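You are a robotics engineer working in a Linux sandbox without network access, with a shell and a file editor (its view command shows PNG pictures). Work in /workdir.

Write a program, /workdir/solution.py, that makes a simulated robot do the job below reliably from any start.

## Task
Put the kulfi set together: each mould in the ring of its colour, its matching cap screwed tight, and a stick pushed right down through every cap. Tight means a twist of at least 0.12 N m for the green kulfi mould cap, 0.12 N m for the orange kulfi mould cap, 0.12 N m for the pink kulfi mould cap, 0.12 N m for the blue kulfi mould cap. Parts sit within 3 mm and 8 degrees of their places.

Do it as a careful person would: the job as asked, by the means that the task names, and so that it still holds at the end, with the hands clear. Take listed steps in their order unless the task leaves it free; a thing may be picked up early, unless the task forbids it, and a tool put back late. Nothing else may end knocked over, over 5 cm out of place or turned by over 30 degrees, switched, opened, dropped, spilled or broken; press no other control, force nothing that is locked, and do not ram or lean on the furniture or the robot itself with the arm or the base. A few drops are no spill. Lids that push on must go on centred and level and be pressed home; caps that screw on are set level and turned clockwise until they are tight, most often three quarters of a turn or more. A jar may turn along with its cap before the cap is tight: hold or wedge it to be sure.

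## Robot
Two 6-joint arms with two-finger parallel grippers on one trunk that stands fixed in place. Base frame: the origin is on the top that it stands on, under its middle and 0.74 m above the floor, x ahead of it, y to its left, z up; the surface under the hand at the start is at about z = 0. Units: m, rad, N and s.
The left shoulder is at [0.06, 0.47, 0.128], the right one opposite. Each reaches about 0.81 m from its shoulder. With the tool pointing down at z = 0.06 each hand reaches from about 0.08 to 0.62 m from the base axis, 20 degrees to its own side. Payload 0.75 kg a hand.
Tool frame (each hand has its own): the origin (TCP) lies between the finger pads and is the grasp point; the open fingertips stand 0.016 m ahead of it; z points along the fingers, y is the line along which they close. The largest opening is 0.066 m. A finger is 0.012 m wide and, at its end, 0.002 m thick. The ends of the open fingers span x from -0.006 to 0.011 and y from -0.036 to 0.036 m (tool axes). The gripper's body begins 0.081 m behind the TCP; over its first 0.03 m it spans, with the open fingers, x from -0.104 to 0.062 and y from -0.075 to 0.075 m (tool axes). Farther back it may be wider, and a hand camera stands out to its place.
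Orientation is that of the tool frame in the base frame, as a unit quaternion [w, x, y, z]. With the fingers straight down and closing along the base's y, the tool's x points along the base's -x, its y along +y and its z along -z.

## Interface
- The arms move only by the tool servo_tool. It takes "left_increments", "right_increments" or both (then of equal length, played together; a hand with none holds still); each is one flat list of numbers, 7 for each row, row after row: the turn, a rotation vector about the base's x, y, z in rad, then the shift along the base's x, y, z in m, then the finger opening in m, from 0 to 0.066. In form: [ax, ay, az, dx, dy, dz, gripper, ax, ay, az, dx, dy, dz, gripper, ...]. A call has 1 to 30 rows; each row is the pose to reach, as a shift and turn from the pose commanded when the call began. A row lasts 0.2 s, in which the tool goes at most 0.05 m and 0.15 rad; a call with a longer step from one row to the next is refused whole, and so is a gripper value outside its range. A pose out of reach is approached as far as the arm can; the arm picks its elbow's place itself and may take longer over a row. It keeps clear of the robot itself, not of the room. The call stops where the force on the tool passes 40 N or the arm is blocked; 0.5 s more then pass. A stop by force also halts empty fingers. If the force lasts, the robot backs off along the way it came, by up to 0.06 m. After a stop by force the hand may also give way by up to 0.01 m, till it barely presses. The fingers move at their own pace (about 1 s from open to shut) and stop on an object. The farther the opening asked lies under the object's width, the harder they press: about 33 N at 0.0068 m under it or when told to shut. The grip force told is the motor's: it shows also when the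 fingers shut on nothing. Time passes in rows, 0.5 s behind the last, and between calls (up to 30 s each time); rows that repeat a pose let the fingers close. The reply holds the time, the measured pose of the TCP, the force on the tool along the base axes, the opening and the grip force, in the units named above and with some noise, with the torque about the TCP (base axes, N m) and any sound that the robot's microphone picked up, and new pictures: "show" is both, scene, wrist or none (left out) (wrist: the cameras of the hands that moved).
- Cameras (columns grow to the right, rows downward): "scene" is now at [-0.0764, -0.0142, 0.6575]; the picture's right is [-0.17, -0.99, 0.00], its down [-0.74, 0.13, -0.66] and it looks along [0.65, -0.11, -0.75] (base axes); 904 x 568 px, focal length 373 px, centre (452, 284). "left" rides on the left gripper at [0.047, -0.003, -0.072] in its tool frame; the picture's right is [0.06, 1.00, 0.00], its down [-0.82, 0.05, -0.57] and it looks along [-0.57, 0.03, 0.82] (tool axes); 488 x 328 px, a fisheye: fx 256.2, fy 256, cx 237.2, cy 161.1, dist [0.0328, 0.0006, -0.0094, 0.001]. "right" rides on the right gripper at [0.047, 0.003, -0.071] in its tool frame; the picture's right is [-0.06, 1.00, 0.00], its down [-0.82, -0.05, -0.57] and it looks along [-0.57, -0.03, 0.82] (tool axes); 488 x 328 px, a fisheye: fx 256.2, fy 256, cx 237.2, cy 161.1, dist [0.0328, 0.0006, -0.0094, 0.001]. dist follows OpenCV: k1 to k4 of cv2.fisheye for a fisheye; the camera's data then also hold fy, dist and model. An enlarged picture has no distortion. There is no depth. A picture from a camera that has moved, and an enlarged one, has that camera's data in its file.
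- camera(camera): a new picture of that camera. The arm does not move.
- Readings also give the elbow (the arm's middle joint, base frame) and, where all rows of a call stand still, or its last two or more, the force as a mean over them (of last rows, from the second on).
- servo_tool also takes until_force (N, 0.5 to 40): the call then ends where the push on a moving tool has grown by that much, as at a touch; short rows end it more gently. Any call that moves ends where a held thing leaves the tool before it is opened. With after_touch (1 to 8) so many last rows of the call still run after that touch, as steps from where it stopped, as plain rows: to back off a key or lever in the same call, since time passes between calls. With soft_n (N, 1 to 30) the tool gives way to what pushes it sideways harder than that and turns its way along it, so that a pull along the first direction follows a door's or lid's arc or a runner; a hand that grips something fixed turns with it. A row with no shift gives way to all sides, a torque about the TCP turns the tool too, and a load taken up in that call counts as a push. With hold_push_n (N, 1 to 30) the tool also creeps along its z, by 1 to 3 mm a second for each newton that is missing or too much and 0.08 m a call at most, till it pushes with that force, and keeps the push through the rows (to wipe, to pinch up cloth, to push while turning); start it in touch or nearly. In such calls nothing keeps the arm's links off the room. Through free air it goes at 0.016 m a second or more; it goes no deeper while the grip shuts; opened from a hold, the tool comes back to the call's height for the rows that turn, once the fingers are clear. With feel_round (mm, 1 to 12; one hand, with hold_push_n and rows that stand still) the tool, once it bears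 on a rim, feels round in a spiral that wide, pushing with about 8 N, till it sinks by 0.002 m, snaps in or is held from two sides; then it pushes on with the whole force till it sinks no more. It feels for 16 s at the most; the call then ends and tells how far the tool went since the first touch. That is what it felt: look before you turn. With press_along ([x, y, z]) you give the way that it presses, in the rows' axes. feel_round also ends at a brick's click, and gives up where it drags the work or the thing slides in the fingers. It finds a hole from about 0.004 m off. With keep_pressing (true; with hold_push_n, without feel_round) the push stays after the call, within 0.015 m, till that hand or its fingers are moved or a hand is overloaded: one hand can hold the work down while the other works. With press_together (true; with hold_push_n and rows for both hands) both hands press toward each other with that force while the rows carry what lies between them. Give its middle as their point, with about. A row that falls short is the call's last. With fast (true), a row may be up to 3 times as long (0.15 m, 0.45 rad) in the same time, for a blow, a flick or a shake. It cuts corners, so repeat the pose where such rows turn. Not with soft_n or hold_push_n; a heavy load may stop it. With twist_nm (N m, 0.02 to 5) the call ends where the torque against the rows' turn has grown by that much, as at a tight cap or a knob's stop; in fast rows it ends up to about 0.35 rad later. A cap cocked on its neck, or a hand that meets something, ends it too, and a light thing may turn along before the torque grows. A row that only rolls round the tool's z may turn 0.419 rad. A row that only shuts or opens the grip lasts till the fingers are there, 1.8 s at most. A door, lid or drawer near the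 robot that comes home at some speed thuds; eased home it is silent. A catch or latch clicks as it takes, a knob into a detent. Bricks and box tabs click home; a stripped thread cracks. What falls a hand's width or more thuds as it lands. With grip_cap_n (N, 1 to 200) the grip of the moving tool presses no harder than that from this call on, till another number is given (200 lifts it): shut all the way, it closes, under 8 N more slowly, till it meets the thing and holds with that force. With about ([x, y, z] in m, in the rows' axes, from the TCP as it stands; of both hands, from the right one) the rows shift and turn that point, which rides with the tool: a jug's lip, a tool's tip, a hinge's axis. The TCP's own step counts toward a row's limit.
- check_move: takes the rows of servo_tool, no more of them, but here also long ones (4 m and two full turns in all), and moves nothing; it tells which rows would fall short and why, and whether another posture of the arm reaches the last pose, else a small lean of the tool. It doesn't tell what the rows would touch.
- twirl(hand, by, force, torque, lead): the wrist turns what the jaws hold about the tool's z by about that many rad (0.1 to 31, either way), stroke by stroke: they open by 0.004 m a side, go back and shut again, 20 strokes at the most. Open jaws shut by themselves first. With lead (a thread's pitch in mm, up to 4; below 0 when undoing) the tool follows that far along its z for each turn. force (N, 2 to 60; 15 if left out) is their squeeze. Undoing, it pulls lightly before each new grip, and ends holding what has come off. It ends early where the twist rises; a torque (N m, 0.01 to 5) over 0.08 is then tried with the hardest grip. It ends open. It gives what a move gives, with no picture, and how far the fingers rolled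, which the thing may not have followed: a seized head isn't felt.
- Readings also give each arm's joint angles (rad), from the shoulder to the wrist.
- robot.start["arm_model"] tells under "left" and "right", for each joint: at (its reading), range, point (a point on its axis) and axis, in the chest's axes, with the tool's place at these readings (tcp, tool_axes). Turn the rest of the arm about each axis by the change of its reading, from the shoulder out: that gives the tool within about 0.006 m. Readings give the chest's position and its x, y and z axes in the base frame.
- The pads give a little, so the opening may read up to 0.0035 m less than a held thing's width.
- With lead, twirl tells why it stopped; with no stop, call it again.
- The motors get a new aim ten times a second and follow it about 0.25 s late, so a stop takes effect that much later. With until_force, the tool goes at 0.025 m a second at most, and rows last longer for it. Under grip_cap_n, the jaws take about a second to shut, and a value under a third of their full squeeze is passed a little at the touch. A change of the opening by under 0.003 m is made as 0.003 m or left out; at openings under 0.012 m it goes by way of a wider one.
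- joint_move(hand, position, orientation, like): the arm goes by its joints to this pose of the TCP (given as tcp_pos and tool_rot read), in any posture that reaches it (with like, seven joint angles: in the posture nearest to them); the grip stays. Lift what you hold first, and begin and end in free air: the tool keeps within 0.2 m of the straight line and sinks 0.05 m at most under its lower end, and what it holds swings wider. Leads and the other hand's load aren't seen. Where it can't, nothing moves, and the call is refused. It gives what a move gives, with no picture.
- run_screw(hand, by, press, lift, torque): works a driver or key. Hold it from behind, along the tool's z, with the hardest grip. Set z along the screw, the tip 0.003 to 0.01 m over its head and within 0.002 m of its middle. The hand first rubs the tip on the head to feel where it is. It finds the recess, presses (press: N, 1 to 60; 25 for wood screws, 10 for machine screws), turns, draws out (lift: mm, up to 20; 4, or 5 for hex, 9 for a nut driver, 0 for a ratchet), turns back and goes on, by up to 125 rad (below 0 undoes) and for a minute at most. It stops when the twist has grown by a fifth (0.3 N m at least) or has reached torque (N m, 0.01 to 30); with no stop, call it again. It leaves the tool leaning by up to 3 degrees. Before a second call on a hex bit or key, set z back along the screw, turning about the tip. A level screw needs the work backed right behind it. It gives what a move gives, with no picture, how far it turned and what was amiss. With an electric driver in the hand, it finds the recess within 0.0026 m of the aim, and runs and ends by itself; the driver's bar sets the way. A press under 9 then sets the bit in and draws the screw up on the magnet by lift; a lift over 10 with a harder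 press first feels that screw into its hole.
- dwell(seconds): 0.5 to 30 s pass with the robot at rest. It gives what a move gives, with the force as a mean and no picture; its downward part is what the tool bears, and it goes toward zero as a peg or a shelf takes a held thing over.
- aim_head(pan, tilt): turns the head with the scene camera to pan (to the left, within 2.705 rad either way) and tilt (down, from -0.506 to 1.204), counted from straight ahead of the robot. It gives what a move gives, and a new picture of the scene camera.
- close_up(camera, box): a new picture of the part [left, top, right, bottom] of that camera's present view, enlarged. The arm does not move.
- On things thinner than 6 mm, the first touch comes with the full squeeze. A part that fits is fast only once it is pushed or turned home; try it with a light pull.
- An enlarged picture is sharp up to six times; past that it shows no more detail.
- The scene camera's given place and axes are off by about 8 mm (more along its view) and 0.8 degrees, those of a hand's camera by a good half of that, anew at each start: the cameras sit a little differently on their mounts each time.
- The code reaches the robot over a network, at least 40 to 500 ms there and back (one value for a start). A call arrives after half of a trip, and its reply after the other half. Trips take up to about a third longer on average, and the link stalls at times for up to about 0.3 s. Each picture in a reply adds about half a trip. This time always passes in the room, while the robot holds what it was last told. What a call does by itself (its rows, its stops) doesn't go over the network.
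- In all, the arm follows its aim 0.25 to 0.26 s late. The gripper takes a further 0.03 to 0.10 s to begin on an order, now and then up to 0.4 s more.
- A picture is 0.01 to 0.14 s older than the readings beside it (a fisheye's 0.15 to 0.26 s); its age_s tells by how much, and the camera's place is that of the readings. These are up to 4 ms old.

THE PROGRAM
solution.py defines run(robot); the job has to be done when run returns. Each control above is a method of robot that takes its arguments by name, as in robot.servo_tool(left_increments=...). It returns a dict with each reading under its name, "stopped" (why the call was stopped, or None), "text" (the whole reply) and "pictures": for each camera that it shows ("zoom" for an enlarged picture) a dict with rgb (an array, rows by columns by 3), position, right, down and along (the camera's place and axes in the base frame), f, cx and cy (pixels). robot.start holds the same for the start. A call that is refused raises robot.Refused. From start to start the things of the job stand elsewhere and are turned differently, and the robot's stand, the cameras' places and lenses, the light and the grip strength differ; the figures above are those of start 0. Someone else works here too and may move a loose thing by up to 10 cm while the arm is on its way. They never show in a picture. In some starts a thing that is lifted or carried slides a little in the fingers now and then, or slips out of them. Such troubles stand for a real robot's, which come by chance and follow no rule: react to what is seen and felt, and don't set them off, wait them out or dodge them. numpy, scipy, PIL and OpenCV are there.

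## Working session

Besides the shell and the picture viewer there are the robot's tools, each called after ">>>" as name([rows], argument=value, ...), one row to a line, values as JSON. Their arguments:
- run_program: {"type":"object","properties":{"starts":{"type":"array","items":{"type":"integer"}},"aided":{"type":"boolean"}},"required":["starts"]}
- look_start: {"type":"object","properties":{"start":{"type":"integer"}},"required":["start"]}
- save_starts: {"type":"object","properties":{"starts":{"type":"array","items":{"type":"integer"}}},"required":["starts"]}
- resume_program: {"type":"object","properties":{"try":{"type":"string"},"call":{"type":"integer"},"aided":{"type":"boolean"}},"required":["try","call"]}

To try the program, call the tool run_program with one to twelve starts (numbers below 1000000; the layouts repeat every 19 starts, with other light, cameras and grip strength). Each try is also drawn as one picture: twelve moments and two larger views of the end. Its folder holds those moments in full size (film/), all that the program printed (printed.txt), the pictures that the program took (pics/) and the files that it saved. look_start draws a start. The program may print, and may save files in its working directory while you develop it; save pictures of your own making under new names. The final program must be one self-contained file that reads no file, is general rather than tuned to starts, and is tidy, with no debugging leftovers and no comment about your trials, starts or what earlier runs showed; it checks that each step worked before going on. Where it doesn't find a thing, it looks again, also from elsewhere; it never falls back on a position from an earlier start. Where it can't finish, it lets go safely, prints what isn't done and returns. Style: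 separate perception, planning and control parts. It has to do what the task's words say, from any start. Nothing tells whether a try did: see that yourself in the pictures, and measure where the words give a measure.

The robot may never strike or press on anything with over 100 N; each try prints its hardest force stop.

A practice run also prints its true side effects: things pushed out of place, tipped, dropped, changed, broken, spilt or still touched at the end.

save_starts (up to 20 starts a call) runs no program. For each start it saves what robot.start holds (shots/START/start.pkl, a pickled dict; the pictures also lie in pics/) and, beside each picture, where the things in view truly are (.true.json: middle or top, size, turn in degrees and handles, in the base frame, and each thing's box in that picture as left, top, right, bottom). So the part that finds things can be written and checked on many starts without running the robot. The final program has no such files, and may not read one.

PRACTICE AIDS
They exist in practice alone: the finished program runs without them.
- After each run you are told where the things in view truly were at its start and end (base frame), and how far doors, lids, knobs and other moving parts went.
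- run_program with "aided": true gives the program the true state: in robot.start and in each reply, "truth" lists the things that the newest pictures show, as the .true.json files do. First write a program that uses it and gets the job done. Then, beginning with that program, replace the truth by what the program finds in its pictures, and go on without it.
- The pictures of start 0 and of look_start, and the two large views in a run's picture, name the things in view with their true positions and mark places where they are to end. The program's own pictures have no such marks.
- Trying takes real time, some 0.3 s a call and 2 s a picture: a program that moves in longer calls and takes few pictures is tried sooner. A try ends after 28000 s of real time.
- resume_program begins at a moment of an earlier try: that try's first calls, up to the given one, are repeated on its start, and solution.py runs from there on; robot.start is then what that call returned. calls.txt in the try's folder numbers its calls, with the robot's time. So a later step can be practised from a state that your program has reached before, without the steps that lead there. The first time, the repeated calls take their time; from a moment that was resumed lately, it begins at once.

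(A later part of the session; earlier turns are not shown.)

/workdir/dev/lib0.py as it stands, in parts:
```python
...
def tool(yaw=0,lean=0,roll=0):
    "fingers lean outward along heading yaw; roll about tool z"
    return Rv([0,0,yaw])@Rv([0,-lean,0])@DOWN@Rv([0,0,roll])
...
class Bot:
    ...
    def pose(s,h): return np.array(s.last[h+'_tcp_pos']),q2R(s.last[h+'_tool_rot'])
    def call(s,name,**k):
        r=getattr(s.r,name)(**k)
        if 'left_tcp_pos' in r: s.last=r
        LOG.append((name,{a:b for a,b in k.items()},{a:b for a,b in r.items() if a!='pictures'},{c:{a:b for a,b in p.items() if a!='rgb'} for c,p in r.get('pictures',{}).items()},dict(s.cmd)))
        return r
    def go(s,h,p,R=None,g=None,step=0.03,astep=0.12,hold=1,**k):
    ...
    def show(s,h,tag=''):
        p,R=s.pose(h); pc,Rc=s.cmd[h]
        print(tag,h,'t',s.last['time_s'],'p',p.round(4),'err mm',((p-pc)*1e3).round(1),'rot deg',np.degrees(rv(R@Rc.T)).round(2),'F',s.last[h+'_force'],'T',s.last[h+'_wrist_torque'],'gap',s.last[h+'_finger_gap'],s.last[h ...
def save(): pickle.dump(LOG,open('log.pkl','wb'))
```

View /workdir/v/a.png

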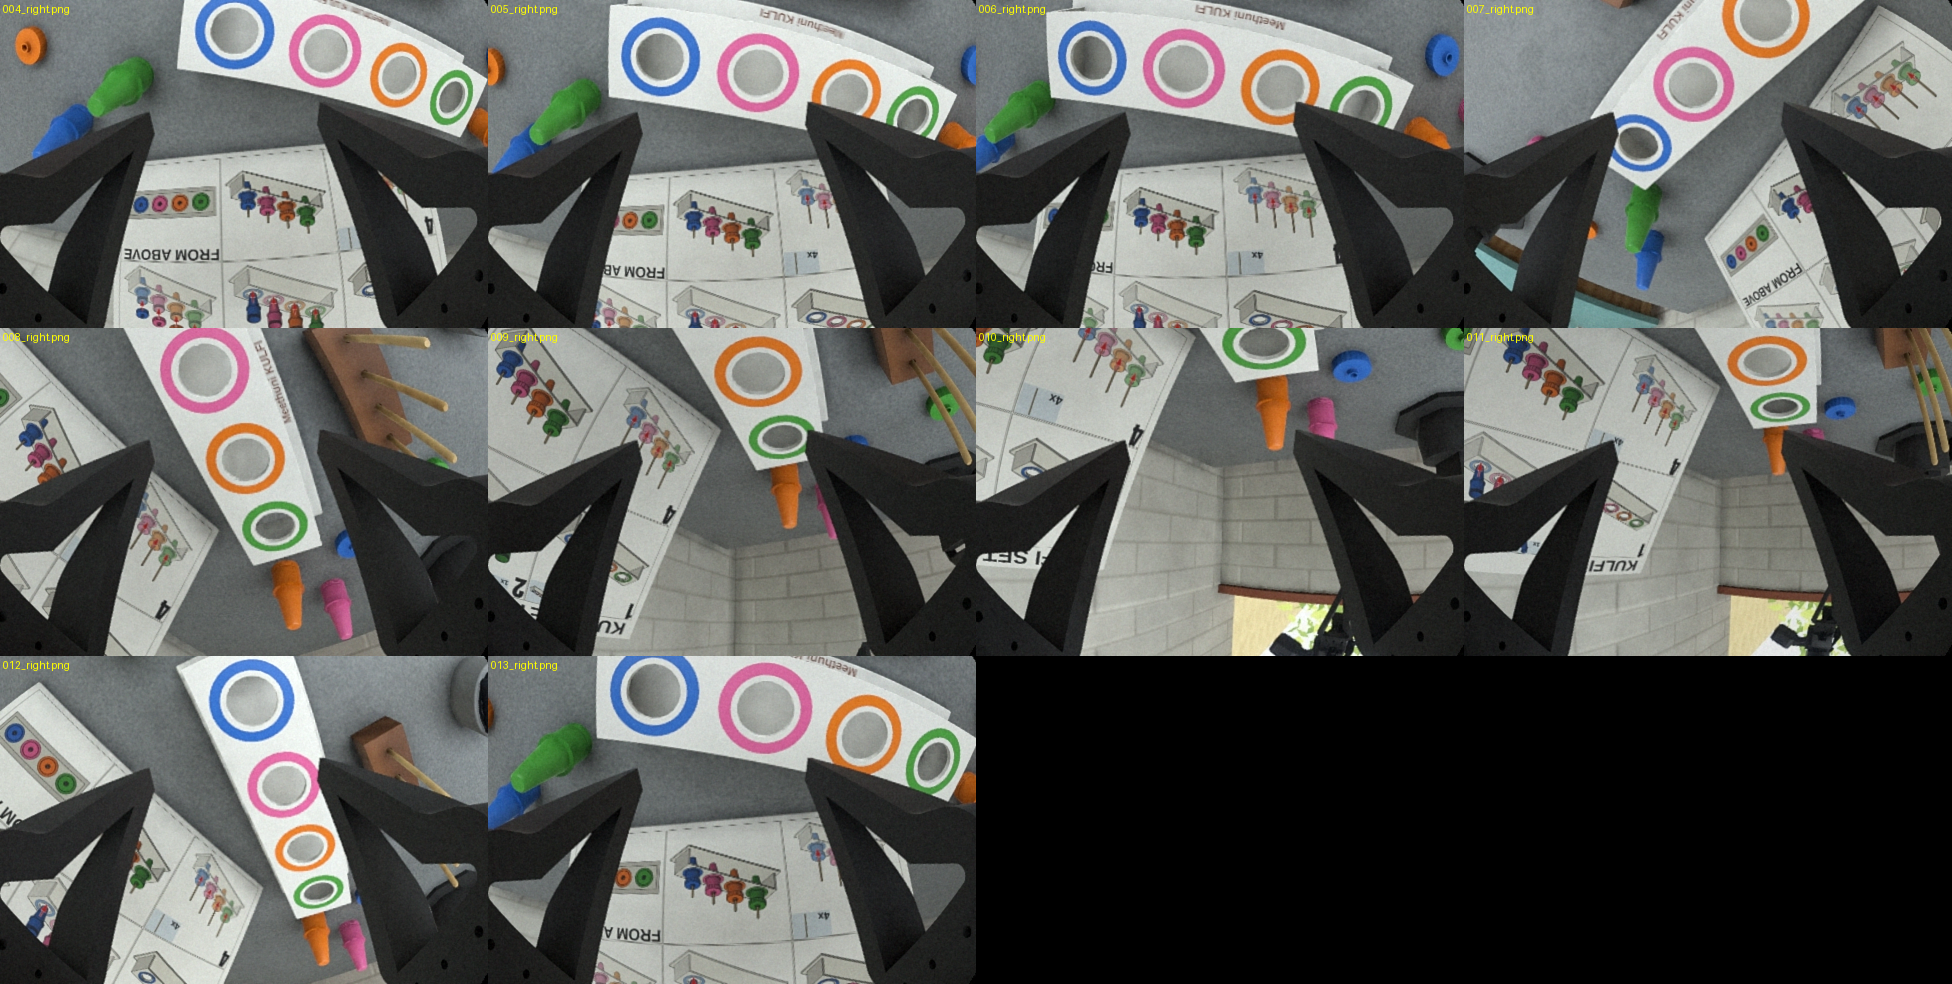

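View /workdir/runs/004_start5/pics/001_zoom.png

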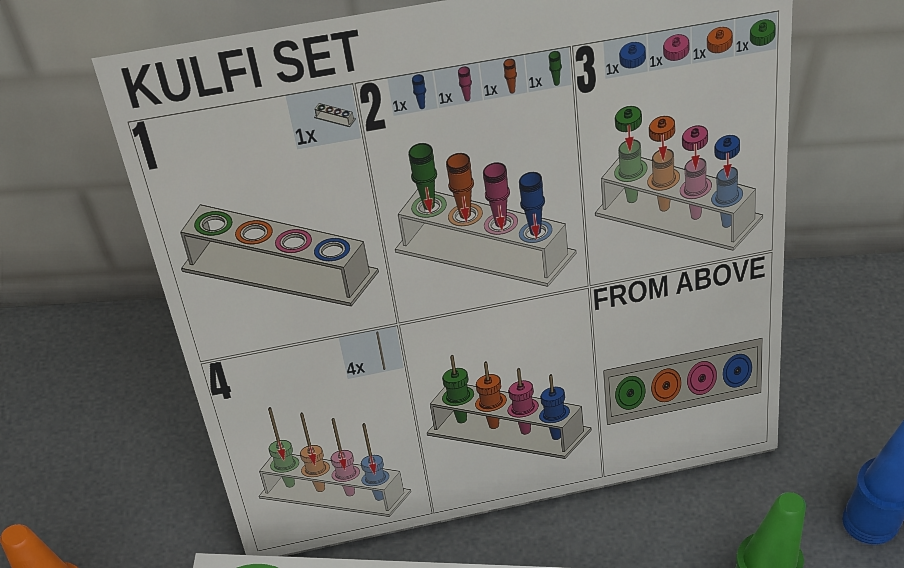

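```bash
cd /workdir; cat > dev/kin.py <<'E'
import numpy as np, pickle
from scipy.spatial.transform import Rotation as Rot
def Rv(v): return Rot.from_rotvec(v).as_matrix()
def rv(R): return Rot.from_matrix(R).as_rotvec()
def q2R(q): return Rot.from_quat([q[1],q[2],q[3],q[0]]).as_matrix()
class Kin:
    def __init__(s,m,chest):
        idx=[0,1,3,4,5,6]
        s.q0=np.array(m['at'])[idx]; s.ax=np.array(m['axis'])[idx]; s.ax/=np.linalg.norm(s.ax,axis=1)[:,None]
        s.pt=np.array(m['point'])[idx]+chest; s.tcp=np.array(m['tcp'])+chest
        U,_,Vt=np.linalg.svd(np.array(m['tool_axes']).T); s.R=U@Vt
    def fk(s,q,jac=False):
        R=np.eye(3); t=np.zeros(3); A=[];P=[]
        for a,p,d in zip(s.ax,s.pt,q-s.q0):
            A.append(R@a);P.append(R@p+t)
            Ri=Rv(a*d); t=t+R@(p-Ri@p); R=R@Ri
        p=R@s.tcp+t; Rt=R@s.R
        if jac:
            A=np.array(A);P=np.array(P)
            return p,Rt,np.vstack([np.cross(A,p-P).T,A.T]),A,P
        return p,Rt
    def ik(s,p,R,q):
        q=q.copy()
        for i in range(30):
            p1,R1,J,_,_=s.fk(q,True)
            e=np.r_[p-p1,rv(R@R1.T)]
            q+=np.linalg.solve(J.T@J+1e-8*np.eye(6),J.T@e)
        return q
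E
cat > dev/a1.py <<'E'
import sys; sys.path.insert(0,'dev')
from kin import *
np.set_printoptions(suppress=True,linewidth=200)
st=pickle.load(open('shots/5/start.pkl','rb'))
L=pickle.load(open('runs/004_start5/log.pkl','rb'))
for h in ['left','right']:
    K=Kin(st['arm_model'][h],np.array(st['chest position']))
    p,R,J,A,P=K.fk(np.zeros(6),True); print(p.round(4),R.round(3),A.round(4),P.round(4),sep='\n')
for n,k,r,pics,cmd in L:
    if 'right_tcp_pos' not in r: continue
    q=np.array(r['right_joint angles'])[[0,1,3,4,5,6]]
    p,R=K.fk(q)
    pm=np.array(r['right_tcp_pos']);Rm=q2R(r['right_tool_rot'])
    qc=K.ik(*cmd['right'],q); qm=K.ik(pm,Rm,q)
    print(((p-pm)*1e3).round(1),np.degrees(rv(R@Rm.T)).round(2),'qc',(qc*1e3).round(0),'qm-qc',((q-qc)*1e3).round(0), r['right_force'])
E
python3 dev/a1.py
```

```text
[0.1197 0.4699 0.9278]
[[ 1.     0.001 -0.001]
 [-0.001  1.     0.   ]
 [ 0.001 -0.     1.   ]]
[[ 0.      0.     -1.    ]
 [ 0.      1.      0.    ]
 [ 0.      1.     -0.    ]
 [-0.0001 -0.0001 -1.    ]
 [-0.0001  1.     -0.0001]
 [-0.     -0.0001 -1.    ]]
[[0.06   0.4699 0.08  ]
 [0.06   0.4699 0.128 ]
 [0.1196 0.4699 0.4281]
 [0.1195 0.47   0.6281]
 [0.1196 0.4699 0.7281]
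 [0.1197 0.4699 0.8328]]
[ 0.1193 -0.4701  0.9279]
[[ 1.    -0.001 -0.001]
 [ 0.001  1.     0.   ]
 [ 0.001 -0.     1.   ]]
[[ 0.      0.      1.    ]
 [-0.      1.      0.    ]
 [-0.      1.      0.    ]
 [-0.0001  0.      1.    ]
 [ 0.0001  1.     -0.    ]
 [-0.0001 -0.      1.    ]]
[[ 0.06   -0.4701  0.08  ]
 [ 0.06   -0.4701  0.128 ]
 [ 0.1195 -0.4701  0.4281]
 [ 0.1195 -0.4701  0.6282]
 [ 0.1195 -0.47    0.7281]
 [ 0.1195 -0.4701  0.833 ]]
[-0.   0.1  0. ] [ 0.05 -0.03  0.08] qc [   3.  -64. 1734.   -4. 1493.    5.] qm-qc [-0. -1.  1.  1. -1. -2.] [0.6, 0.4, 0.3]
[0.2 0.1 0.2] [ 0.06 -0.07  0.07] qc [ 209.  -72. 1683.    0. 1532.  208.] qm-qc [-1.  7. 13. -2. -7. -2.] [-0.6, -1.1, -3.1]
[0.3 0.  0.2] [-0.02  0.05 -0.04] qc [ 995.  286. 1215.    1. 1640.  995.] qm-qc [  3.   4.   5. -15.   2.   2.] [-3.8, -5.6, -2.7]
[-0.8 -0.1  0.1] [-0.02  0.05  0.01] qc [1088.  413. 1088.    1. 1640. 1088.] qm-qc [  5.   2.   6. -15.   6.  -1.] [-3.9, -6.0, -2.4]
[ 0.1  0.2 -0.1] [ 0.02 -0.06  0.04] qc [1133.  638.  712.    1. 1793. 1132.] qm-qc [  3.   6.   2. -17.   5.  -5.] [-3.9, -9.8, -4.3]
[-0.3  0.1  0.1] [0.03 0.02 0.11] qc [1133.  637.  712.    1. 1792. 2132.] qm-qc [  3.  42. -61. -18.  56.  -6.] [-4.5, -9.4, -4.4]
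[-0.2  0.1  0.7] [0.12 0.04 0.13] qc [1133.  637.  712.    0. 1793.  132.] qm-qc [ 3. 21.  5. -0. -6.  2.] [0.2, 3.3, -0.1]
[-0.2 -0.1  0.1] [-0.08 -0.03  0.02] qc [1121.  257. 1406.  -69.  983.  144.] qm-qc [ 3. 22. -1.  4.  3. -6.] [3.7, 6.5, 1.1]
[-0.4  0.2 -0.1] [ 0.07 -0.03  0.05] qc [1184.  272. 1507. -240.  586.  330.] qm-qc [ -4.   2.   6.  -4. -12.   2.] [1.0, 1.3, 3.2]
[ 0.3 -0.4 -0.3] [ 0.06 -0.06 -0.  ] qc [1073.  -16. 1891. -116.  472.  154.] qm-qc [-0. 18.  3.  1. -9.  0.] [2.4, 4.6, 0.4]
[ 0.1 -0.2 -0.3] [ 0.04 -0.04  0.01] qc [ 995.  284. 1286.    0. 1573.   -5.] qm-qc [ 3. -6. 16. -0. -7. -4.] [-3.3, -4.2, -1.4]
[ 0.2 -0.3 -0.2] [-0.16  0.04 -0.13] qc [1052.  449. 1097.    1. 1595. 1051.] qm-qc [  0.   7.   1. -17.  12.   0.] [-3.9, -7.4, -2.7]
[ 0.3 -0.2  0.2] [-0.06 -0.01 -0.13] qc [1050.  451. 1094.    1. 1597. 1049.] qm-qc [  2.   5.   2. -17.  10.   2.] [-4.2, -6.7, -2.4]
[ 0.5 -0.2  0.7] [ 0.04 -0.07 -0.13] qc [1048.  454. 1091.    1. 1598. 1047.] qm-qc [  4.   7.  -4. -17.  11.   4.] [-3.3, -6.9, -2.9]
[ 0.4 -0.7 -0.4] [-0.16  0.04 -0.13] qc [1046.  456. 1087.    1. 1599. 1046.] qm-qc [  6.   7.  -0. -17.  12.   5.] [-3.0, -6.9, -2.7]
[ 0.  -0.6 -0.8] [-0.21  0.07 -0.13] qc [1045.  458. 1084.    1. 1601. 1044.] qm-qc [  7.   5.   2. -17.  12.   7.] [-3.4, -5.7, -1.9]
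[ 0.1 -0.3  0.2] [-0.06 -0.01 -0.02] qc [1043.  460. 1080.    1. 1602. 1042.] qm-qc [  9.   4.   2. -17.  11.   7.] [-3.9, -6.2, -2.7]
[ 0.1 -0.3  0.4] [-0.06 -0.01 -0.02] qc [1045.  458. 1084.    1. 1601. 1044.] qm-qc [  7.   6.  -2. -17.  12.   5.] [-2.5, -2.6, 0.0]
[-0.  -0.4  0.4] [ 0.04 -0.07 -0.02] qc [1046.  456. 1087.    1. 1599. 1046.] qm-qc [  6.   8.  -5. -17.  12.   3.] [1.2, -0.8, 0.6]
[ 0.1 -0.1  0.5] [ 0.14 -0.12 -0.02] qc [1048.  454. 1091.    1. 1598. 1047.] qm-qc [  4.  10.  -9. -17.  11.   2.] [1.3, 0.3, 2.0]
[ 0.  -0.3 -0.2] [-0.07 -0.07 -0.02] qc [1050.  451. 1094.    1. 1597. 1049.] qm-qc [  2.  15. -12. -17.  12.  -0.] [1.2, 2.2, 2.0]
[ 0.2 -0.   0. ] [ 0.03 -0.13 -0.01] qc [1052.  449. 1097.    1. 1595. 1051.] qm-qc [  0.  17. -15. -17.  12.   0.] [3.3, 3.6, 2.0]
[ 0.5 -0.3 -0.2] [-0.01 -0.04 -0.07] qc [1053.  447. 1101.    1. 1594. 1053.] qm-qc [ -1.  19. -15. -17.  12.  -1.] [1.8, 3.9, 2.4]
[-0.1 -0.1  0.8] [-0.07 -0.07  0.04] qc [1055.  445. 1104.    1. 1593. 1054.] qm-qc [ -1.  19. -17. -17.  13.  -2.] [2.9, 4.6, 2.0]
[ 0.  -0.1  0.3] [-0.07 -0.07  0.05] qc [1052.  449. 1097.    1. 1595. 1051.] qm-qc [  2.  15.  -8. -17.   9.   1.] [1.5, 2.8, 0.4]
[-0.1 -0.3  0.3] [0.01 0.01 0.04] qc [1053.  453. 1091.    1. 1598. 1052.] qm-qc [  1.  11.  -2. -17.   9.   0.] [0.1, -3.4, -0.5]
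[0.3 0.2 0.8] [ 0.11 -0.16  0.04] qc [1054.  457. 1085.    1. 1600. 1053.] qm-qc [  0.   7.   2. -17.   7.  -1.] [-2.2, -4.1, -1.0]
[ 0.  -0.2 -0.2] [-0.1   0.14  0.04] qc [1055.  460. 1080.    1. 1602. 1054.] qm-qc [ -1.   6.   2. -15.  11.  -2.] [-4.3, -6.3, -2.3]
[-0.1 -0.   0.8] [0.05 0.06 0.04] qc [1056.  464. 1074.    1. 1605. 1055.] qm-qc [ -2.   5.   1. -15.   9.  -3.] [-3.0, -7.8, -1.7]
[-0.3 -0.2  0.3] [-0.1   0.14  0.03] qc [1057.  468. 1068.    1. 1607. 1056.] qm-qc [ -1.   5.   0. -15.  13.  -2.] [-4.7, -7.9, -2.9]
[-0.2  0.1 -0.5] [-0.12  0.08  0.04] qc [1056.  464. 1074.    1. 1605. 1055.] qm-qc [  0.  11.  -6. -15.  11.  -1.] [-0.3, -1.0, 0.5]
[-0.4  0.  -0.5] [-0.12  0.08  0.04] qc [1055.  460. 1080.    1. 1602. 1054.] qm-qc [  1.  15. -12. -15.  14.   0.] [0.1, 1.3, 1.1]
[-0.3  0.  -0.4] [-0.12  0.08  0.04] qc [1054.  457. 1085.    1. 1600. 1053.] qm-qc [  2.  18. -17. -15.  16.   1.] [0.8, 1.8, 1.0]
[-0.1 -0.1 -0.2] [-0.1   0.14  0.04] qc [1053.  453. 1091.    1. 1598. 1052.] qm-qc [  3.  22. -18. -15.  15.   2.] [3.1, 4.4, 2.3]
[ 0.1  0.1 -0.4] [-0.01  0.05  0.05] qc [1052.  449. 1097.    1. 1595. 1051.] qm-qc [  4.  26.  -8. -15.   7.   3.] [4.2, 6.9, 1.5]
[-0.2  0.2  0.6] [0.11 0.05 0.06] qc [1051.  446. 1103.    1. 1593. 1050.] qm-qc [  5.  27.  -9. -15.   6.   4.] [4.3, 7.2, 1.5]
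[-0.1  0.1  0.4] [0.11 0.05 0.06] qc [1050.  442. 1109.    1. 1591. 1049.] qm-qc [  6.  26.  -8. -15.   6.   5.] [4.8, 7.3, 1.0]
[0.2 0.  0.3] [ 0.05 -0.05  0.06] qc [1052.  449. 1097.    1. 1595. 1051.] qm-qc [  4.  19.   4. -17.   2.   3.] [1.5, 0.6, -0.7]
[ 0.  -0.1 -0.3] [-0.03 -0.05  0.05] qc [1052.  449. 1094.    1. 1599. 1051.] qm-qc [  4.  19.   6. -17.   3.   3.] [-1.9, -3.3, -2.8]
[0.1 0.1 0. ] [-0.03 -0.05  0.05] qc [1052.  450. 1090.    1. 1602. 1051.] qm-qc [  4.  18.   8. -17.   2.   3.] [-2.0, -2.7, -2.3]
[ 0.  -0.2  0. ] [-0.18 -0.08  0.05] qc [1052.  450. 1087.    1. 1606. 1051.] qm-qc [  4.  18.   9. -17.   3.   3.] [-1.0, -1.9, -2.5]
[0.1 0.  0.1] [-0.07 -0.08  0.05] qc [1052.  450. 1083.    1. 1609. 1051.] qm-qc [  4.  18.  11. -17.   2.   3.] [-0.5, -2.9, -2.9]
[ 0.3 -0.  -0.2] [-0.03 -0.05  0.04] qc [1052.  450. 1079.    1. 1613. 1051.] qm-qc [  4.  18.   5. -17.   5.   3.] [-2.1, -2.3, -1.0]
[ 0.4  0.1 -0.4] [-0.05  0.01  0.04] qc [1052.  450. 1083.    1. 1609. 1051.] qm-qc [  4.  18.   1. -17.   7.   3.] [0.6, -0.1, -0.6]
[-0.1  0.1  0.3] [ 0.04 -0.1   0.04] qc [1052.  450. 1087.    1. 1606. 1051.] qm-qc [  4.  16.  -3. -17.   8.   3.] [-0.6, 1.1, 0.4]
[ 0.1 -0.   0.5] [-0.06 -0.02  0.04] qc [1052.  450. 1090.    1. 1602. 1051.] qm-qc [  4.  16.  -6. -17.   7.   3.] [3.1, 4.9, 2.1]
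[0.2 0.1 0.5] [ 0.09 -0.1   0.04] qc [1052.  449. 1094.    1. 1599. 1051.] qm-qc [  4.  17. -10. -17.   7.   3.] [2.8, 5.8, 1.7]
[ 0.1 -0.3 -0.1] [-0.02 -0.1   0.05] qc [1052.  449. 1097.    1. 1595. 1051.] qm-qc [  4.  17. -11. -17.   9.   3.] [1.9, 4.4, 2.1]
[-0.  -0.5 -0. ] [-0.06 -0.02  0.05] qc [1052.  449. 1101.    1. 1592. 1051.] qm-qc [  4.  17.  -7. -17.   7.   3.] [2.8, 5.5, 2.2]
[ 0.2 -0.3 -0.2] [-0.06 -0.02  0.05] qc [1052.  449. 1104.    1. 1589. 1051.] qm-qc [  4.  17.  -6. -17.   6.   3.] [3.9, 4.2, 2.4]
[-0.  -0.3 -0.4] [-0.03 -0.02  0.05] qc [1052.  449. 1097.    1. 1595. 1051.] qm-qc [  4.  17.   1. -17.   4.   3.] [0.4, 0.8, 0.5]
[ 0.  -0.2  0.2] [-0.04  0.04  0.05] qc [1052.  449. 1097.    1. 1595. 1051.] qm-qc [  4.  15.   1. -17.   4.   3.] [0.5, 0.6, -0.6]
[ 0.2 -0.1  0.7] [0.04 0.01 0.05] qc [1052.  449. 1097.    1. 1595. 1051.] qm-qc [  4.  15.  -1. -17.   9.   3.] [-1.8, -1.1, -1.4]
[0.4 0.1 0.9] [ 0.15 -0.1   0.05] qc [1052.  449. 1097.    1. 1595. 1051.] qm-qc [  4.  15.  -3. -17.  11.   3.] [-2.6, -4.0, -2.5]
[ 0.3 -0.   0.8] [ 0.03 -0.01  0.05] qc [1052.  449. 1097.    1. 1595. 1051.] qm-qc [  4.  15.  -3. -17.   2.   3.] [2.0, 5.0, 1.0]
```

```bash
cd /workdir; cat > dev/e2.py <<'E'
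def run(robot):
    b=Bot(robot); h='right'
    K=Kin(robot.start['arm_model'][h],np.array(robot.start['chest position']))
    rng=np.random.default_rng(0)
    def Q(): return K.ik(*b.pose(h),np.array(b.last[h+'_joint angles'])[[0,1,3,4,5,6]])
    def seq(qs,**k):
        p0,R0=b.cmd[h]; rows=[]
        for q in qs:
            p,R=K.fk(q); rows+=[*rv(R@R0.T),*(p-p0),0.066]
        b.cmd[h]=(p,R)
        r=b.call('servo_tool',right_increments=[float(x) for x in rows],**k)
        if r['stopped']: print(r['stopped'])
    b.go(h,[0.32,-0.1,0.25],tool(0))
    P=np.array([0.32,-0.05,0.17]);R=tool(0)
    r=b.call('joint_move',hand=h,position=list(P),orientation=[0,0,1,0]); b.cmd[h]=(P,R); b.show(h)
    q0=K.ik(P,R,Q())
    sg=np.array([1,1,-1,1,1,1])
    print('sweep')
    for d in list(range(0,30,3))+list(range(30,-30,-3))+list(range(-30,31,3)):
        q=q0+sg*d*1e-3; seq([q]); print(d,((Q()-q0)*sg*1e3).round(0),b.last[h+'_force'])
    print('same')
    for i in range(6):
        seq([q]); print(d,((Q()-q0)*sg*1e3).round(0),b.last[h+'_force'])
    print('jumps')
    for d in [0,-40,0,40,0,-100,0,100,0,25,0,-25,0]:
        q=q0+sg*d*1e-3; seq([q]); print(d,((Q()-q)*sg*1e3).round(0),b.last[h+'_force'])
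    print('dither')
    for rep in (1,2):
      for d in [3,-3,6,0,-6,0]:
        q=q0+sg*d*1e-3
        n=24//rep
        qs=[q+sg*0.03*(1-i/n)*(-1)**i for i in range(n) for _ in range(rep)]+[q]
        seq(qs); print(rep,d,((Q()-q)*sg*1e3).round(0),b.last[h+'_force'])
    save()
E
(cat dev/lib0.py; sed 1,5d dev/kin.py; cat dev/e2.py) > solution.py
```

```text
(no output)
```

>>> run_program(starts=[5], aided=true)

```text
start 5: the program crashed; ended at 63 s after 65 calls; force stops 0; side effects: none; picture: runs/005_start5/film.png
truly, at the start (base frame, m): kulfi stand middle [0.296, 0.008, 0.034], turned -98.0 degrees; green kulfi mould middle [0.337, -0.23, 0.051], turned -69.0 degrees; kulfi stick middle [0.168, 0.107, 0.079], turned -86.0 degrees; orange kulfi mould middle [0.355, 0.271, 0.051], turned -89.0 degrees; kulfi stick middle [0.171, 0.072, 0.079], turned -86.0 degrees; pink kulfi mould middle [0.302, 0.364, 0.051], turned -88.0 degrees; kulfi stick middle [0.173, 0.036, 0.079], turned -86.0 degrees; blue kulfi mould middle [0.396, -0.329, 0.051], turned -85.0 degrees; kulfi stick middle [0.176, 0.0, 0.079], turned -86.0 degrees; green kulfi mould cap middle [0.101, 0.217, 0.01], turned -108.0 degrees; orange kulfi mould cap middle [0.282, -0.386, 0.01], turned -142.0 degrees; pink kulfi mould cap middle [0.172, -0.257, 0.01], turned 9.0 degrees; blue kulfi mould cap middle [0.243, 0.266, 0.01], turned 8.0 degrees
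truly, at the end (base frame, m): kulfi stand middle [0.296, 0.008, 0.034], turned -98.0 degrees; green kulfi mould middle [0.337, -0.23, 0.051], turned -69.0 degrees; kulfi stick middle [0.168, 0.107, 0.079], turned -86.0 degrees; orange kulfi mould middle [0.355, 0.271, 0.051], turned -89.0 degrees; kulfi stick middle [0.171, 0.072, 0.079], turned -86.0 degrees; pink kulfi mould middle [0.302, 0.364, 0.051], turned -88.0 degrees; kulfi stick middle [0.173, 0.036, 0.079], turned -86.0 degrees; blue kulfi mould middle [0.396, -0.329, 0.051], turned -85.0 degrees; kulfi stick middle [0.176, 0.0, 0.079], turned -86.0 degrees; green kulfi mould cap middle [0.101, 0.217, 0.01], turned -108.0 degrees; orange kulfi mould cap middle [0.282, -0.386, 0.01], turned -142.0 degrees; pink kulfi mould cap middle [0.172, -0.257, 0.01], turned 9.0 degrees; blue kulfi mould cap middle [0.243, 0.266, 0.01], turned 8.0 degrees; leaflet middle [0.527, -0.045, 0.133], turned -80.0 degrees; stick block middle [0.17, 0.055, 0.018], turned -86.0 degrees
5.   8. -28. -23. -23. -28.] [1.2, 3.8, -0.8]
-30 [-24.   7. -30. -29. -25. -28.] [3.5, 5.0, 0.9]
-27 [-26.   5. -29. -29. -27. -27.] [5.5, 7.6, 0.9]
-24 [-25.   4. -31. -27. -19. -29.] [1.7, 2.9, 0.2]
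-21 [-26.   4. -32. -25. -26. -27.] [2.5, 1.2, -0.2]
-18 [-23.   5. -29. -21. -16. -23.] [-0.4, -0.2, -2.2]
-15 [-20.   5. -28. -17. -18. -18.] [2.3, 1.2, 0.4]
-12 [-18.   4. -30. -16. -16. -15.] [-2.4, -4.0, -1.1]
-9 [-14.   3. -26. -12. -10. -10.] [-3.3, -6.0, -2.3]
-6 [ -9.   5. -23. -13. -10.  -5.] [-2.3, -3.4, -1.3]
-3 [-10.   5. -24.  -2. -10.  -6.] [-1.7, -2.4, -0.4]
0 [ -3.   5. -22.  -2.  -9.   1.] [-1.5, -3.9, -1.1]
3 [ -3.   9. -19.   3.  -2.   3.] [-3.3, -6.6, -2.0]
6 [  2.   8. -20.   3.  -3.   8.] [-3.6, -6.7, -1.5]
9 [  3.  16. -11.   9.   8.   9.] [-3.6, -8.0, -2.7]
12 [ 7. 18. -8.  9. 10. 12.] [-2.3, -4.9, -1.2]
15 [10. 30.  6. 14. 22. 14.] [-3.8, -7.0, -2.2]
18 [14. 29.  7. 13. 23. 16.] [-1.9, -5.5, -1.0]
21 [15. 29.  7. 17. 16. 18.] [-0.6, -0.3, 0.2]
24 [19. 32.  8. 22. 21. 23.] [-3.7, -7.1, -0.9]
27 [23. 33.  7. 22. 19. 27.] [-3.5, -6.0, -2.5]
30 [24. 39. 17. 26. 32. 28.] [-2.9, -5.7, -1.6]
same
30 [23. 38. 15. 27. 30. 28.] [-3.0, -5.8, -1.2]
30 [24. 38. 15. 27. 30. 28.] [-2.9, -5.7, -1.7]
30 [24. 39. 16. 27. 30. 28.] [-2.8, -4.6, -1.6]
30 [24. 39. 16. 27. 30. 29.] [-2.6, -3.2, -0.4]
30 [24. 39. 17. 27. 30. 29.] [-3.0, -4.4, -1.0]
30 [24. 39. 16. 27. 30. 29.] [-1.9, -4.1, -0.4]
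jumps
0 [ 3. 33. -5.  2.  1.  7.] [5.2, 7.3, 0.9]
-40 [ 3. 36.  2.  2.  5.  8.] [5.2, 7.6, 2.0]
0 [ -1.   1. -30.  -2.  -9.  -3.] [-4.9, -6.3, -2.3]
40 [  0.   0. -29.  -2.  -6.  -3.] [-3.9, -7.5, -1.6]
0 [ 1. 31. -7.  2.  1.  7.] [4.3, 7.2, 1.6]
Traceback (most recent call last):
  File "solution.py", line 91, in run
    q=q0+sg*d*1e-3; seq([q]); print(d,((Q()-q)*sg*1e3).round(0),b.last[h+'_force'])
                    ~~~^^^^^
  File "solution.py", line 76, in seq
    r=b.call('servo_tool',right_increments=[float(x) for x in rows],**k)
  File "solution.py", line 18, in call
    r=getattr(s.r,name)(**k)
Refused: row 1 steps farther than a row can; nothing moved
```

```bash
cd /workdir; cat runs/005*/printed.txt | head -60
```

```text
 right t 4.6 p [ 0.3208 -0.0515  0.166 ] err mm [ 0.8 -1.5 -4. ] rot deg [-0.46  0.23  0.11] F [0.5, 1.0, 1.0] T [-0.04, 0.0, 0.03] gap 0.0659 0.1 q [1.014, 0.494, 0.0, 1.07, -0.002, 1.587, 1.011]
sweep
0 [ -2.   3. -10.  -3.  -5.  -4.] [-0.1, 0.5, 2.9]
3 [ -3.  11. -11.   1.   0.  -5.] [-2.9, -5.9, -1.6]
6 [ -0.  13. -10.   6.   4.   0.] [-3.1, -5.3, -1.7]
9 [  5.  15. -10.   5.   6.   5.] [-4.2, -6.6, -2.8]
12 [ 8. 28.  5. 10. 18. 10.] [-3.4, -6.6, -1.4]
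15 [10. 27.  4. 11.  9. 14.] [1.5, 2.7, 1.7]
18 [12. 26.  2. 17.  9. 16.] [-1.6, -2.7, -0.9]
21 [17. 28.  4. 16. 11. 21.] [-2.1, -3.9, -1.2]
24 [17. 30.  2. 22. 13. 21.] [-4.5, -5.9, -2.2]
27 [20. 34.  4. 27. 19. 22.] [-3.2, -6.7, -1.6]
30 [26. 38.  9. 27. 24. 26.] [-3.8, -6.8, -1.9]
27 [27. 41. 15. 27. 31. 29.] [-3.4, -5.7, -2.1]
24 [27. 39. 12. 24. 27. 29.] [-2.9, -5.1, -1.8]
21 [26. 43. 19. 24. 30. 27.] [-0.1, -0.1, 0.6]
18 [22. 41. 16. 19. 21. 22.] [1.0, 3.1, 1.0]
15 [20. 41. 16. 19. 21. 20.] [1.0, 0.9, -0.6]
12 [15. 40. 13. 16. 15. 13.] [3.5, 5.2, 1.2]
9 [13. 40. 11. 15. 15. 11.] [3.6, 7.4, 1.6]
6 [11. 39.  5.  5.  8.  7.] [4.3, 8.0, 2.0]
3 [ 7. 39.  3.  3.  6.  3.] [4.5, 7.8, 1.7]
0 [ 4. 38.  0.  3.  4.  0.] [4.2, 7.0, 0.7]
-3 [ 3. 36. -0. -1.  0. -1.] [4.1, 8.1, 1.5]
-6 [ 0. 33. -5. -2. -1. -4.] [4.2, 7.5, 2.2]
-9 [ -2.  28.  -9. -10.  -5.  -8.] [3.7, 8.1, 1.8]
-12 [ -9.  25. -11.  -9.  -6.  -9.] [4.9, 8.4, 1.1]
-15 [-12.  18. -20. -12. -14. -14.] [5.2, 8.3, 1.2]
-18 [-12.  12. -26. -17. -22. -16.] [5.7, 7.5, 1.3]
-21 [-17.  13. -24. -18. -20. -19.] [1.9, 3.1, -0.7]
-24 [-19.   8. -29. -22. -25. -23.] [3.6, 6.7, 1.8]
-27 [-25.   8. -28. -23. -23. -28.] [1.2, 3.8, -0.8]
-30 [-24.   7. -30. -29. -25. -28.] [3.5, 5.0, 0.9]
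-27 [-26.   5. -29. -29. -27. -27.] [5.5, 7.6, 0.9]
-24 [-25.   4. -31. -27. -19. -29.] [1.7, 2.9, 0.2]
-21 [-26.   4. -32. -25. -26. -27.] [2.5, 1.2, -0.2]
-18 [-23.   5. -29. -21. -16. -23.] [-0.4, -0.2, -2.2]
-15 [-20.   5. -28. -17. -18. -18.] [2.3, 1.2, 0.4]
-12 [-18.   4. -30. -16. -16. -15.] [-2.4, -4.0, -1.1]
-9 [-14.   3. -26. -12. -10. -10.] [-3.3, -6.0, -2.3]
-6 [ -9.   5. -23. -13. -10.  -5.] [-2.3, -3.4, -1.3]
-3 [-10.   5. -24.  -2. -10.  -6.] [-1.7, -2.4, -0.4]
0 [ -3.   5. -22.  -2.  -9.   1.] [-1.5, -3.9, -1.1]
3 [ -3.   9. -19.   3.  -2.   3.] [-3.3, -6.6, -2.0]
6 [  2.   8. -20.   3.  -3.   8.] [-3.6, -6.7, -1.5]
9 [  3.  16. -11.   9.   8.   9.] [-3.6, -8.0, -2.7]
12 [ 7. 18. -8.  9. 10. 12.] [-2.3, -4.9, -1.2]
15 [10. 30.  6. 14. 22. 14.] [-3.8, -7.0, -2.2]
18 [14. 29.  7. 13. 23. 16.] [-1.9, -5.5, -1.0]
21 [15. 29.  7. 17. 16. 18.] [-0.6, -0.3, 0.2]
24 [19. 32.  8. 22. 21. 23.] [-3.7, -7.1, -0.9]
27 [23. 33.  7. 22. 19. 27.] [-3.5, -6.0, -2.5]
30 [24. 39. 17. 26. 32. 28.] [-2.9, -5.7, -1.6]
same
30 [23. 38. 15. 27. 30. 28.] [-3.0, -5.8, -1.2]
30 [24. 38. 15. 27. 30. 28.] [-2.9, -5.7, -1.7]
30 [24. 39. 16. 27. 30. 28.] [-2.8, -4.6, -1.6]
30 [24. 39. 16. 27. 30. 29.] [-2.6, -3.2, -0.4]
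30 [24. 39. 17. 27. 30. 29.] [-3.0, -4.4, -1.0]
30 [24. 39. 16. 27. 30. 29.] [-1.9, -4.1, -0.4]
```

```bash
cd /workdir; cat > dev/e2.py <<'E'
def run(robot):
    b=Bot(robot); h='right'
    K=Kin(robot.start['arm_model'][h],np.array(robot.start['chest position']))
    rng=np.random.default_rng(0)
    def Q(): return K.ik(*b.pose(h),np.array(b.last[h+'_joint angles'])[[0,1,3,4,5,6]])
    def seqp(ps,**k):
        p0,R0=b.cmd[h]; rows=[]
        for p,R in ps:
            rows+=[*rv(R@R0.T),*(p-p0),0.066]
        b.cmd[h]=(p,R)
        r=b.call('servo_tool',right_increments=[float(x) for x in rows],**k)
        if r['stopped']: print(r['stopped'])
    b.go(h,[0.32,-0.1,0.25],tool(0))
    P=np.array([0.32,-0.05,0.17]);R=tool(0)
    r=b.call('joint_move',hand=h,position=list(P),orientation=[0,0,1,0]); b.cmd[h]=(P,R); b.show(h)
    rad=P-np.array([0.06,-0.47,0]); rad[2]=0; rad/=np.linalg.norm(rad); B=np.array([rad,np.cross([0,0,1],rad),[0,0,1]])
    amp=np.array([0.006,0.022,-0.02,0.012,0.01,0.006])
    def dith(p,R,n,rep,a=1):
        q=K.ik(p,R,Q())
        return [K.fk(q+a*amp*(1-i/n)*(-1)**i) for i in range(n) for _ in range(rep)]+[(p,R)]
    T=[P+rng.uniform(-0.006,0.006,3) for i in range(4)]
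    for mode in ['plain','d12x1','d8x2','d24x1']:
        print(mode)
        for t in T:
            out=[]
            for it in range(5):
                p=b.cmd[h][0]+t-b.pose(h)[0]
                seqp({'plain':[(p,R)],'d12x1':dith(p,R,12,1),'d8x2':dith(p,R,8,2),'d24x1':dith(p,R,24,1,1.3)}[mode])
                out.append(str((B@(b.pose(h)[0]-t)*1e3).round(1)))
            print(' '.join(out), 'off',(B@(b.pose(h)[0]-b.cmd[h][0])*1e3).round(1))
        p=b.cmd[h][0].copy(); out=[]
        for i in range(8):
            p=p-[0,0,0.003]; seqp([(p,R)]); out.append(str((B@(b.pose(h)[0]-t)*1e3).round(1)))
        print('down',' '.join(out))
    save()
E
(cat dev/lib0.py; sed 1,5d dev/kin.py; cat dev/e2.py) > solution.py
```

```text
(no output)
```

>>> run_program(starts=[5])

```text
start 5: the program ran to its end; ended at 320 s after 114 calls; force stops 0; side effects: none; picture: runs/006_start5/film.png
truly, at the start (base frame, m): kulfi stand middle [0.296, 0.008, 0.034], turned -98.0 degrees; green kulfi mould middle [0.337, -0.23, 0.051], turned -69.0 degrees; kulfi stick middle [0.168, 0.107, 0.079], turned -86.0 degrees; orange kulfi mould middle [0.355, 0.271, 0.051], turned -89.0 degrees; kulfi stick middle [0.171, 0.072, 0.079], turned -86.0 degrees; pink kulfi mould middle [0.302, 0.364, 0.051], turned -88.0 degrees; kulfi stick middle [0.173, 0.036, 0.079], turned -86.0 degrees; blue kulfi mould middle [0.396, -0.329, 0.051], turned -85.0 degrees; kulfi stick middle [0.176, 0.0, 0.079], turned -86.0 degrees; green kulfi mould cap middle [0.101, 0.217, 0.01], turned -108.0 degrees; orange kulfi mould cap middle [0.282, -0.386, 0.01], turned -142.0 degrees; pink kulfi mould cap middle [0.172, -0.257, 0.01], turned 9.0 degrees; blue kulfi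 mould cap middle [0.243, 0.266, 0.01], turned 8.0 degrees
truly, at the end (base frame, m): kulfi stand middle [0.296, 0.008, 0.034], turned -98.0 degrees; green kulfi mould middle [0.337, -0.23, 0.051], turned -69.0 degrees; kulfi stick middle [0.168, 0.107, 0.079], turned -86.0 degrees; orange kulfi mould middle [0.355, 0.271, 0.051], turned -89.0 degrees; kulfi stick middle [0.171, 0.072, 0.079], turned -86.0 degrees; pink kulfi mould middle [0.302, 0.364, 0.051], turned -88.0 degrees; kulfi stick middle [0.173, 0.036, 0.079], turned -86.0 degrees; blue kulfi mould middle [0.396, -0.329, 0.051], turned -85.0 degrees; kulfi stick middle [0.176, 0.0, 0.079], turned -86.0 degrees; green kulfi mould cap middle [0.101, 0.217, 0.01], turned -108.0 degrees; orange kulfi mould cap middle [0.282, -0.386, 0.01], turned -142.0 degrees; pink kulfi mould cap middle [0.172, -0.257, 0.01], turned 9.0 degrees; blue kulfi mould cap middle [0.243, 0.266, 0.01], turned 8.0 degrees; leaflet middle [0.527, -0.045, 0.133], turned -80.0 degrees; stick block middle [0.17, 0.055, 0.018], turned -86.0 degrees
1.5 -4. ] rot deg [-0.46  0.23  0.11] F [0.5, 1.0, 1.0] T [-0.04, 0.0, 0.03] gap 0.0659 0.1 q [1.014, 0.494, 0.0, 1.07, -0.002, 1.587, 1.011]
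plain
[ 0.5  1.6 -1.8] [-0.1  1.4 -2. ] [-1.6  1.3 -2.1] [-1.3  0.2  0.4] [ 0.4 -0.4  0.2] off [-2.9  2.6 -9.3]
[-0.5 -4.4 -1.7] [ 0.2 -0.5  0.3] [ 0.2 -0.3  0.4] [ 0.4 -0.2  0.4] [0.6 0.1 0.3] off [-1.9 -2.7 -9.3]
[0.3 5.5 2.3] [1.2 0.5 1.3] [ 1.2 -0.3 -0.4] [ 0.  -0.5 -3.8] [-1.8 -0.6 -3.8] off [ -1.1   1.9 -13.8]
[-2.   0.9  4.5] [-0.2 -0.2  1.4] [ 0.5 -0.2  0.3] [ 1.6 -0.3  0.2] [ 1.4 -0.2 -2.2] off [ 0.2  1.9 -9.8]
down [ 1.9 -0.2 -4.3] [ 1.5 -0.2 -8.2] [  1.4  -0.5 -11.2] [  0.8  -0.4 -15.2] [  0.8  -0.5 -18.4] [  0.8  -0.3 -21.3] [  1.   -0.3 -22.9] [  1.6  -0.3 -24.3]
d12x1
[-0.8 -0.1 -6.8] [-0.7 -0.6  2.1] [ 0.3 -0.7 -1.9] [-0.6 -0.2  1.3] [-0.9  0.1  1.2] off [ -2.4   0.2 -12. ]
[ 2.4 -1.5 -1.3] [-0.6 -0.3 -3. ] [-0.4  1.3  2.7] [-0.3  1.8 -0.5] [ 0.9 -0.2  0.7] off [ -0.5   1.4 -13.1]
[-1.2 -0.6  4.6] [ 0.3 -0.6 -2.6] [-0.6 -0.5 -1.6] [1.7 0.1 0.5] [ 0.4 -0.  -2.5] off [  0.2  -0.2 -14.8]
[-1.5  2.7  3.3] [ 1.7  0.1 -1.4] [-0.3 -0.9 -2.8] [ 0.  -1.   1.7] [-0.5 -0.9 -0.3] off [ -0.4  -0.1 -14.5]
down [ 0.3 -1.1 -0.6] [ 0.5 -0.5 -4.7] [ 0.5 -0.6 -7.6] [  0.4  -0.7 -10.7] [  0.   -0.8 -14.9] [  0.8  -0.7 -16.4] [  0.   -0.6 -20.1] [  0.4  -0.6 -22.1]
d8x2
[-1.1  0.6  0.1] [0.1 0.3 1.3] [ 0.1 -0.5 -1.9] [-1.8  0.1 -1.2] [ 1.  -0.5  2.1] off [ -1.2   0.2 -11.9]
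[ 1.4  0.9 -2. ] [-1.2 -0.1  3.2] [ 1.9  0.4 -4.4] [-0.2 -0.4  1.6] [-1.8  0.3  0.8] off [ -1.    1.3 -12.4]
[ 1.1 -1.3  1.7] [ 0.6  0.  -4.1] [-0.5  1.7  2.9] [-0.1 -0.8 -1.7] [ 0.3  0.4 -0.7] off [  0.4   1.2 -14.5]
[-0.7  0.5  1.7] [-0.1 -0.8  0.4] [-0.5 -0.3  0.4] [-0.2  0.7 -0.9] [-0.4  0.6 -2.7] off [ -1.5   2.  -15.7]
down [ 1.3  0.5 -2.7] [ 1.9  0.3 -2.9] [ 2.3  0.5 -6.2] [ 2.5  0.6 -9.3] [  2.2   0.4 -12.9] [  2.3   0.5 -15.7] [  2.4   0.8 -17.6] [  2.    0.6 -21.5]
d24x1
[-1.8 -0.2 -2.9] [ 0.  -0.5  0.6] [-0.8 -0.2  0.6] [ 0.7  0.4 -0.6] [ 0.4 -0.   1.4] off [ -0.5   1.3 -11.4]
[ 0.2 -2.  -3.4] [1.  1.  0.9] [-1.2  1.3 -1.4] [ 0.7 -0.4  2.9] [-1.3  0.3 -1.5] off [ -1.1   1.4 -13.6]
[1.5 0.4 2.3] [-1.9 -0.  -1.3] [ 0.2 -0.4  0.3] [ 0.2 -0.1 -2. ] [ 1.4 -0.1  1.1] off [  0.3   1.2 -13.4]
[-0.8  0.8  1. ] [-0.4  0.4 -0.6] [-0.   0.2 -0.4] [ 0.3 -0.6  1.5] [-0.1 -0.   0.2] off [ -0.8   1.9 -11.8]
down [ 1.1 -0.2 -0.7] [ 1.4 -0.2 -3. ] [ 1.9 -0.1 -6.9] [ 1.5  0.  -9.4] [  0.9  -0.3 -13.6] [  0.8  -0.1 -17. ] [  0.2   0.1 -21.1] [  0.7   0.1 -22.9]
```

```bash
cd /workdir; cat runs/006*/printed.txt | head -60
```

```text
 right t 4.6 p [ 0.3208 -0.0515  0.166 ] err mm [ 0.8 -1.5 -4. ] rot deg [-0.46  0.23  0.11] F [0.5, 1.0, 1.0] T [-0.04, 0.0, 0.03] gap 0.0659 0.1 q [1.014, 0.494, 0.0, 1.07, -0.002, 1.587, 1.011]
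plain
[ 0.5  1.6 -1.8] [-0.1  1.4 -2. ] [-1.6  1.3 -2.1] [-1.3  0.2  0.4] [ 0.4 -0.4  0.2] off [-2.9  2.6 -9.3]
[-0.5 -4.4 -1.7] [ 0.2 -0.5  0.3] [ 0.2 -0.3  0.4] [ 0.4 -0.2  0.4] [0.6 0.1 0.3] off [-1.9 -2.7 -9.3]
[0.3 5.5 2.3] [1.2 0.5 1.3] [ 1.2 -0.3 -0.4] [ 0.  -0.5 -3.8] [-1.8 -0.6 -3.8] off [ -1.1   1.9 -13.8]
[-2.   0.9  4.5] [-0.2 -0.2  1.4] [ 0.5 -0.2  0.3] [ 1.6 -0.3  0.2] [ 1.4 -0.2 -2.2] off [ 0.2  1.9 -9.8]
down [ 1.9 -0.2 -4.3] [ 1.5 -0.2 -8.2] [  1.4  -0.5 -11.2] [  0.8  -0.4 -15.2] [  0.8  -0.5 -18.4] [  0.8  -0.3 -21.3] [  1.   -0.3 -22.9] [  1.6  -0.3 -24.3]
d12x1
[-0.8 -0.1 -6.8] [-0.7 -0.6  2.1] [ 0.3 -0.7 -1.9] [-0.6 -0.2  1.3] [-0.9  0.1  1.2] off [ -2.4   0.2 -12. ]
[ 2.4 -1.5 -1.3] [-0.6 -0.3 -3. ] [-0.4  1.3  2.7] [-0.3  1.8 -0.5] [ 0.9 -0.2  0.7] off [ -0.5   1.4 -13.1]
[-1.2 -0.6  4.6] [ 0.3 -0.6 -2.6] [-0.6 -0.5 -1.6] [1.7 0.1 0.5] [ 0.4 -0.  -2.5] off [  0.2  -0.2 -14.8]
[-1.5  2.7  3.3] [ 1.7  0.1 -1.4] [-0.3 -0.9 -2.8] [ 0.  -1.   1.7] [-0.5 -0.9 -0.3] off [ -0.4  -0.1 -14.5]
down [ 0.3 -1.1 -0.6] [ 0.5 -0.5 -4.7] [ 0.5 -0.6 -7.6] [  0.4  -0.7 -10.7] [  0.   -0.8 -14.9] [  0.8  -0.7 -16.4] [  0.   -0.6 -20.1] [  0.4  -0.6 -22.1]
d8x2
[-1.1  0.6  0.1] [0.1 0.3 1.3] [ 0.1 -0.5 -1.9] [-1.8  0.1 -1.2] [ 1.  -0.5  2.1] off [ -1.2   0.2 -11.9]
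[ 1.4  0.9 -2. ] [-1.2 -0.1  3.2] [ 1.9  0.4 -4.4] [-0.2 -0.4  1.6] [-1.8  0.3  0.8] off [ -1.    1.3 -12.4]
[ 1.1 -1.3  1.7] [ 0.6  0.  -4.1] [-0.5  1.7  2.9] [-0.1 -0.8 -1.7] [ 0.3  0.4 -0.7] off [  0.4   1.2 -14.5]
[-0.7  0.5  1.7] [-0.1 -0.8  0.4] [-0.5 -0.3  0.4] [-0.2  0.7 -0.9] [-0.4  0.6 -2.7] off [ -1.5   2.  -15.7]
down [ 1.3  0.5 -2.7] [ 1.9  0.3 -2.9] [ 2.3  0.5 -6.2] [ 2.5  0.6 -9.3] [  2.2   0.4 -12.9] [  2.3   0.5 -15.7] [  2.4   0.8 -17.6] [  2.    0.6 -21.5]
d24x1
[-1.8 -0.2 -2.9] [ 0.  -0.5  0.6] [-0.8 -0.2  0.6] [ 0.7  0.4 -0.6] [ 0.4 -0.   1.4] off [ -0.5   1.3 -11.4]
[ 0.2 -2.  -3.4] [1.  1.  0.9] [-1.2  1.3 -1.4] [ 0.7 -0.4  2.9] [-1.3  0.3 -1.5] off [ -1.1   1.4 -13.6]
[1.5 0.4 2.3] [-1.9 -0.  -1.3] [ 0.2 -0.4  0.3] [ 0.2 -0.1 -2. ] [ 1.4 -0.1  1.1] off [  0.3   1.2 -13.4]
[-0.8  0.8  1. ] [-0.4  0.4 -0.6] [-0.   0.2 -0.4] [ 0.3 -0.6  1.5] [-0.1 -0.   0.2] off [ -0.8   1.9 -11.8]
down [ 1.1 -0.2 -0.7] [ 1.4 -0.2 -3. ] [ 1.9 -0.1 -6.9] [ 1.5  0.  -9.4] [  0.9  -0.3 -13.6] [  0.8  -0.1 -17. ] [  0.2   0.1 -21.1] [  0.7   0.1 -22.9]
```

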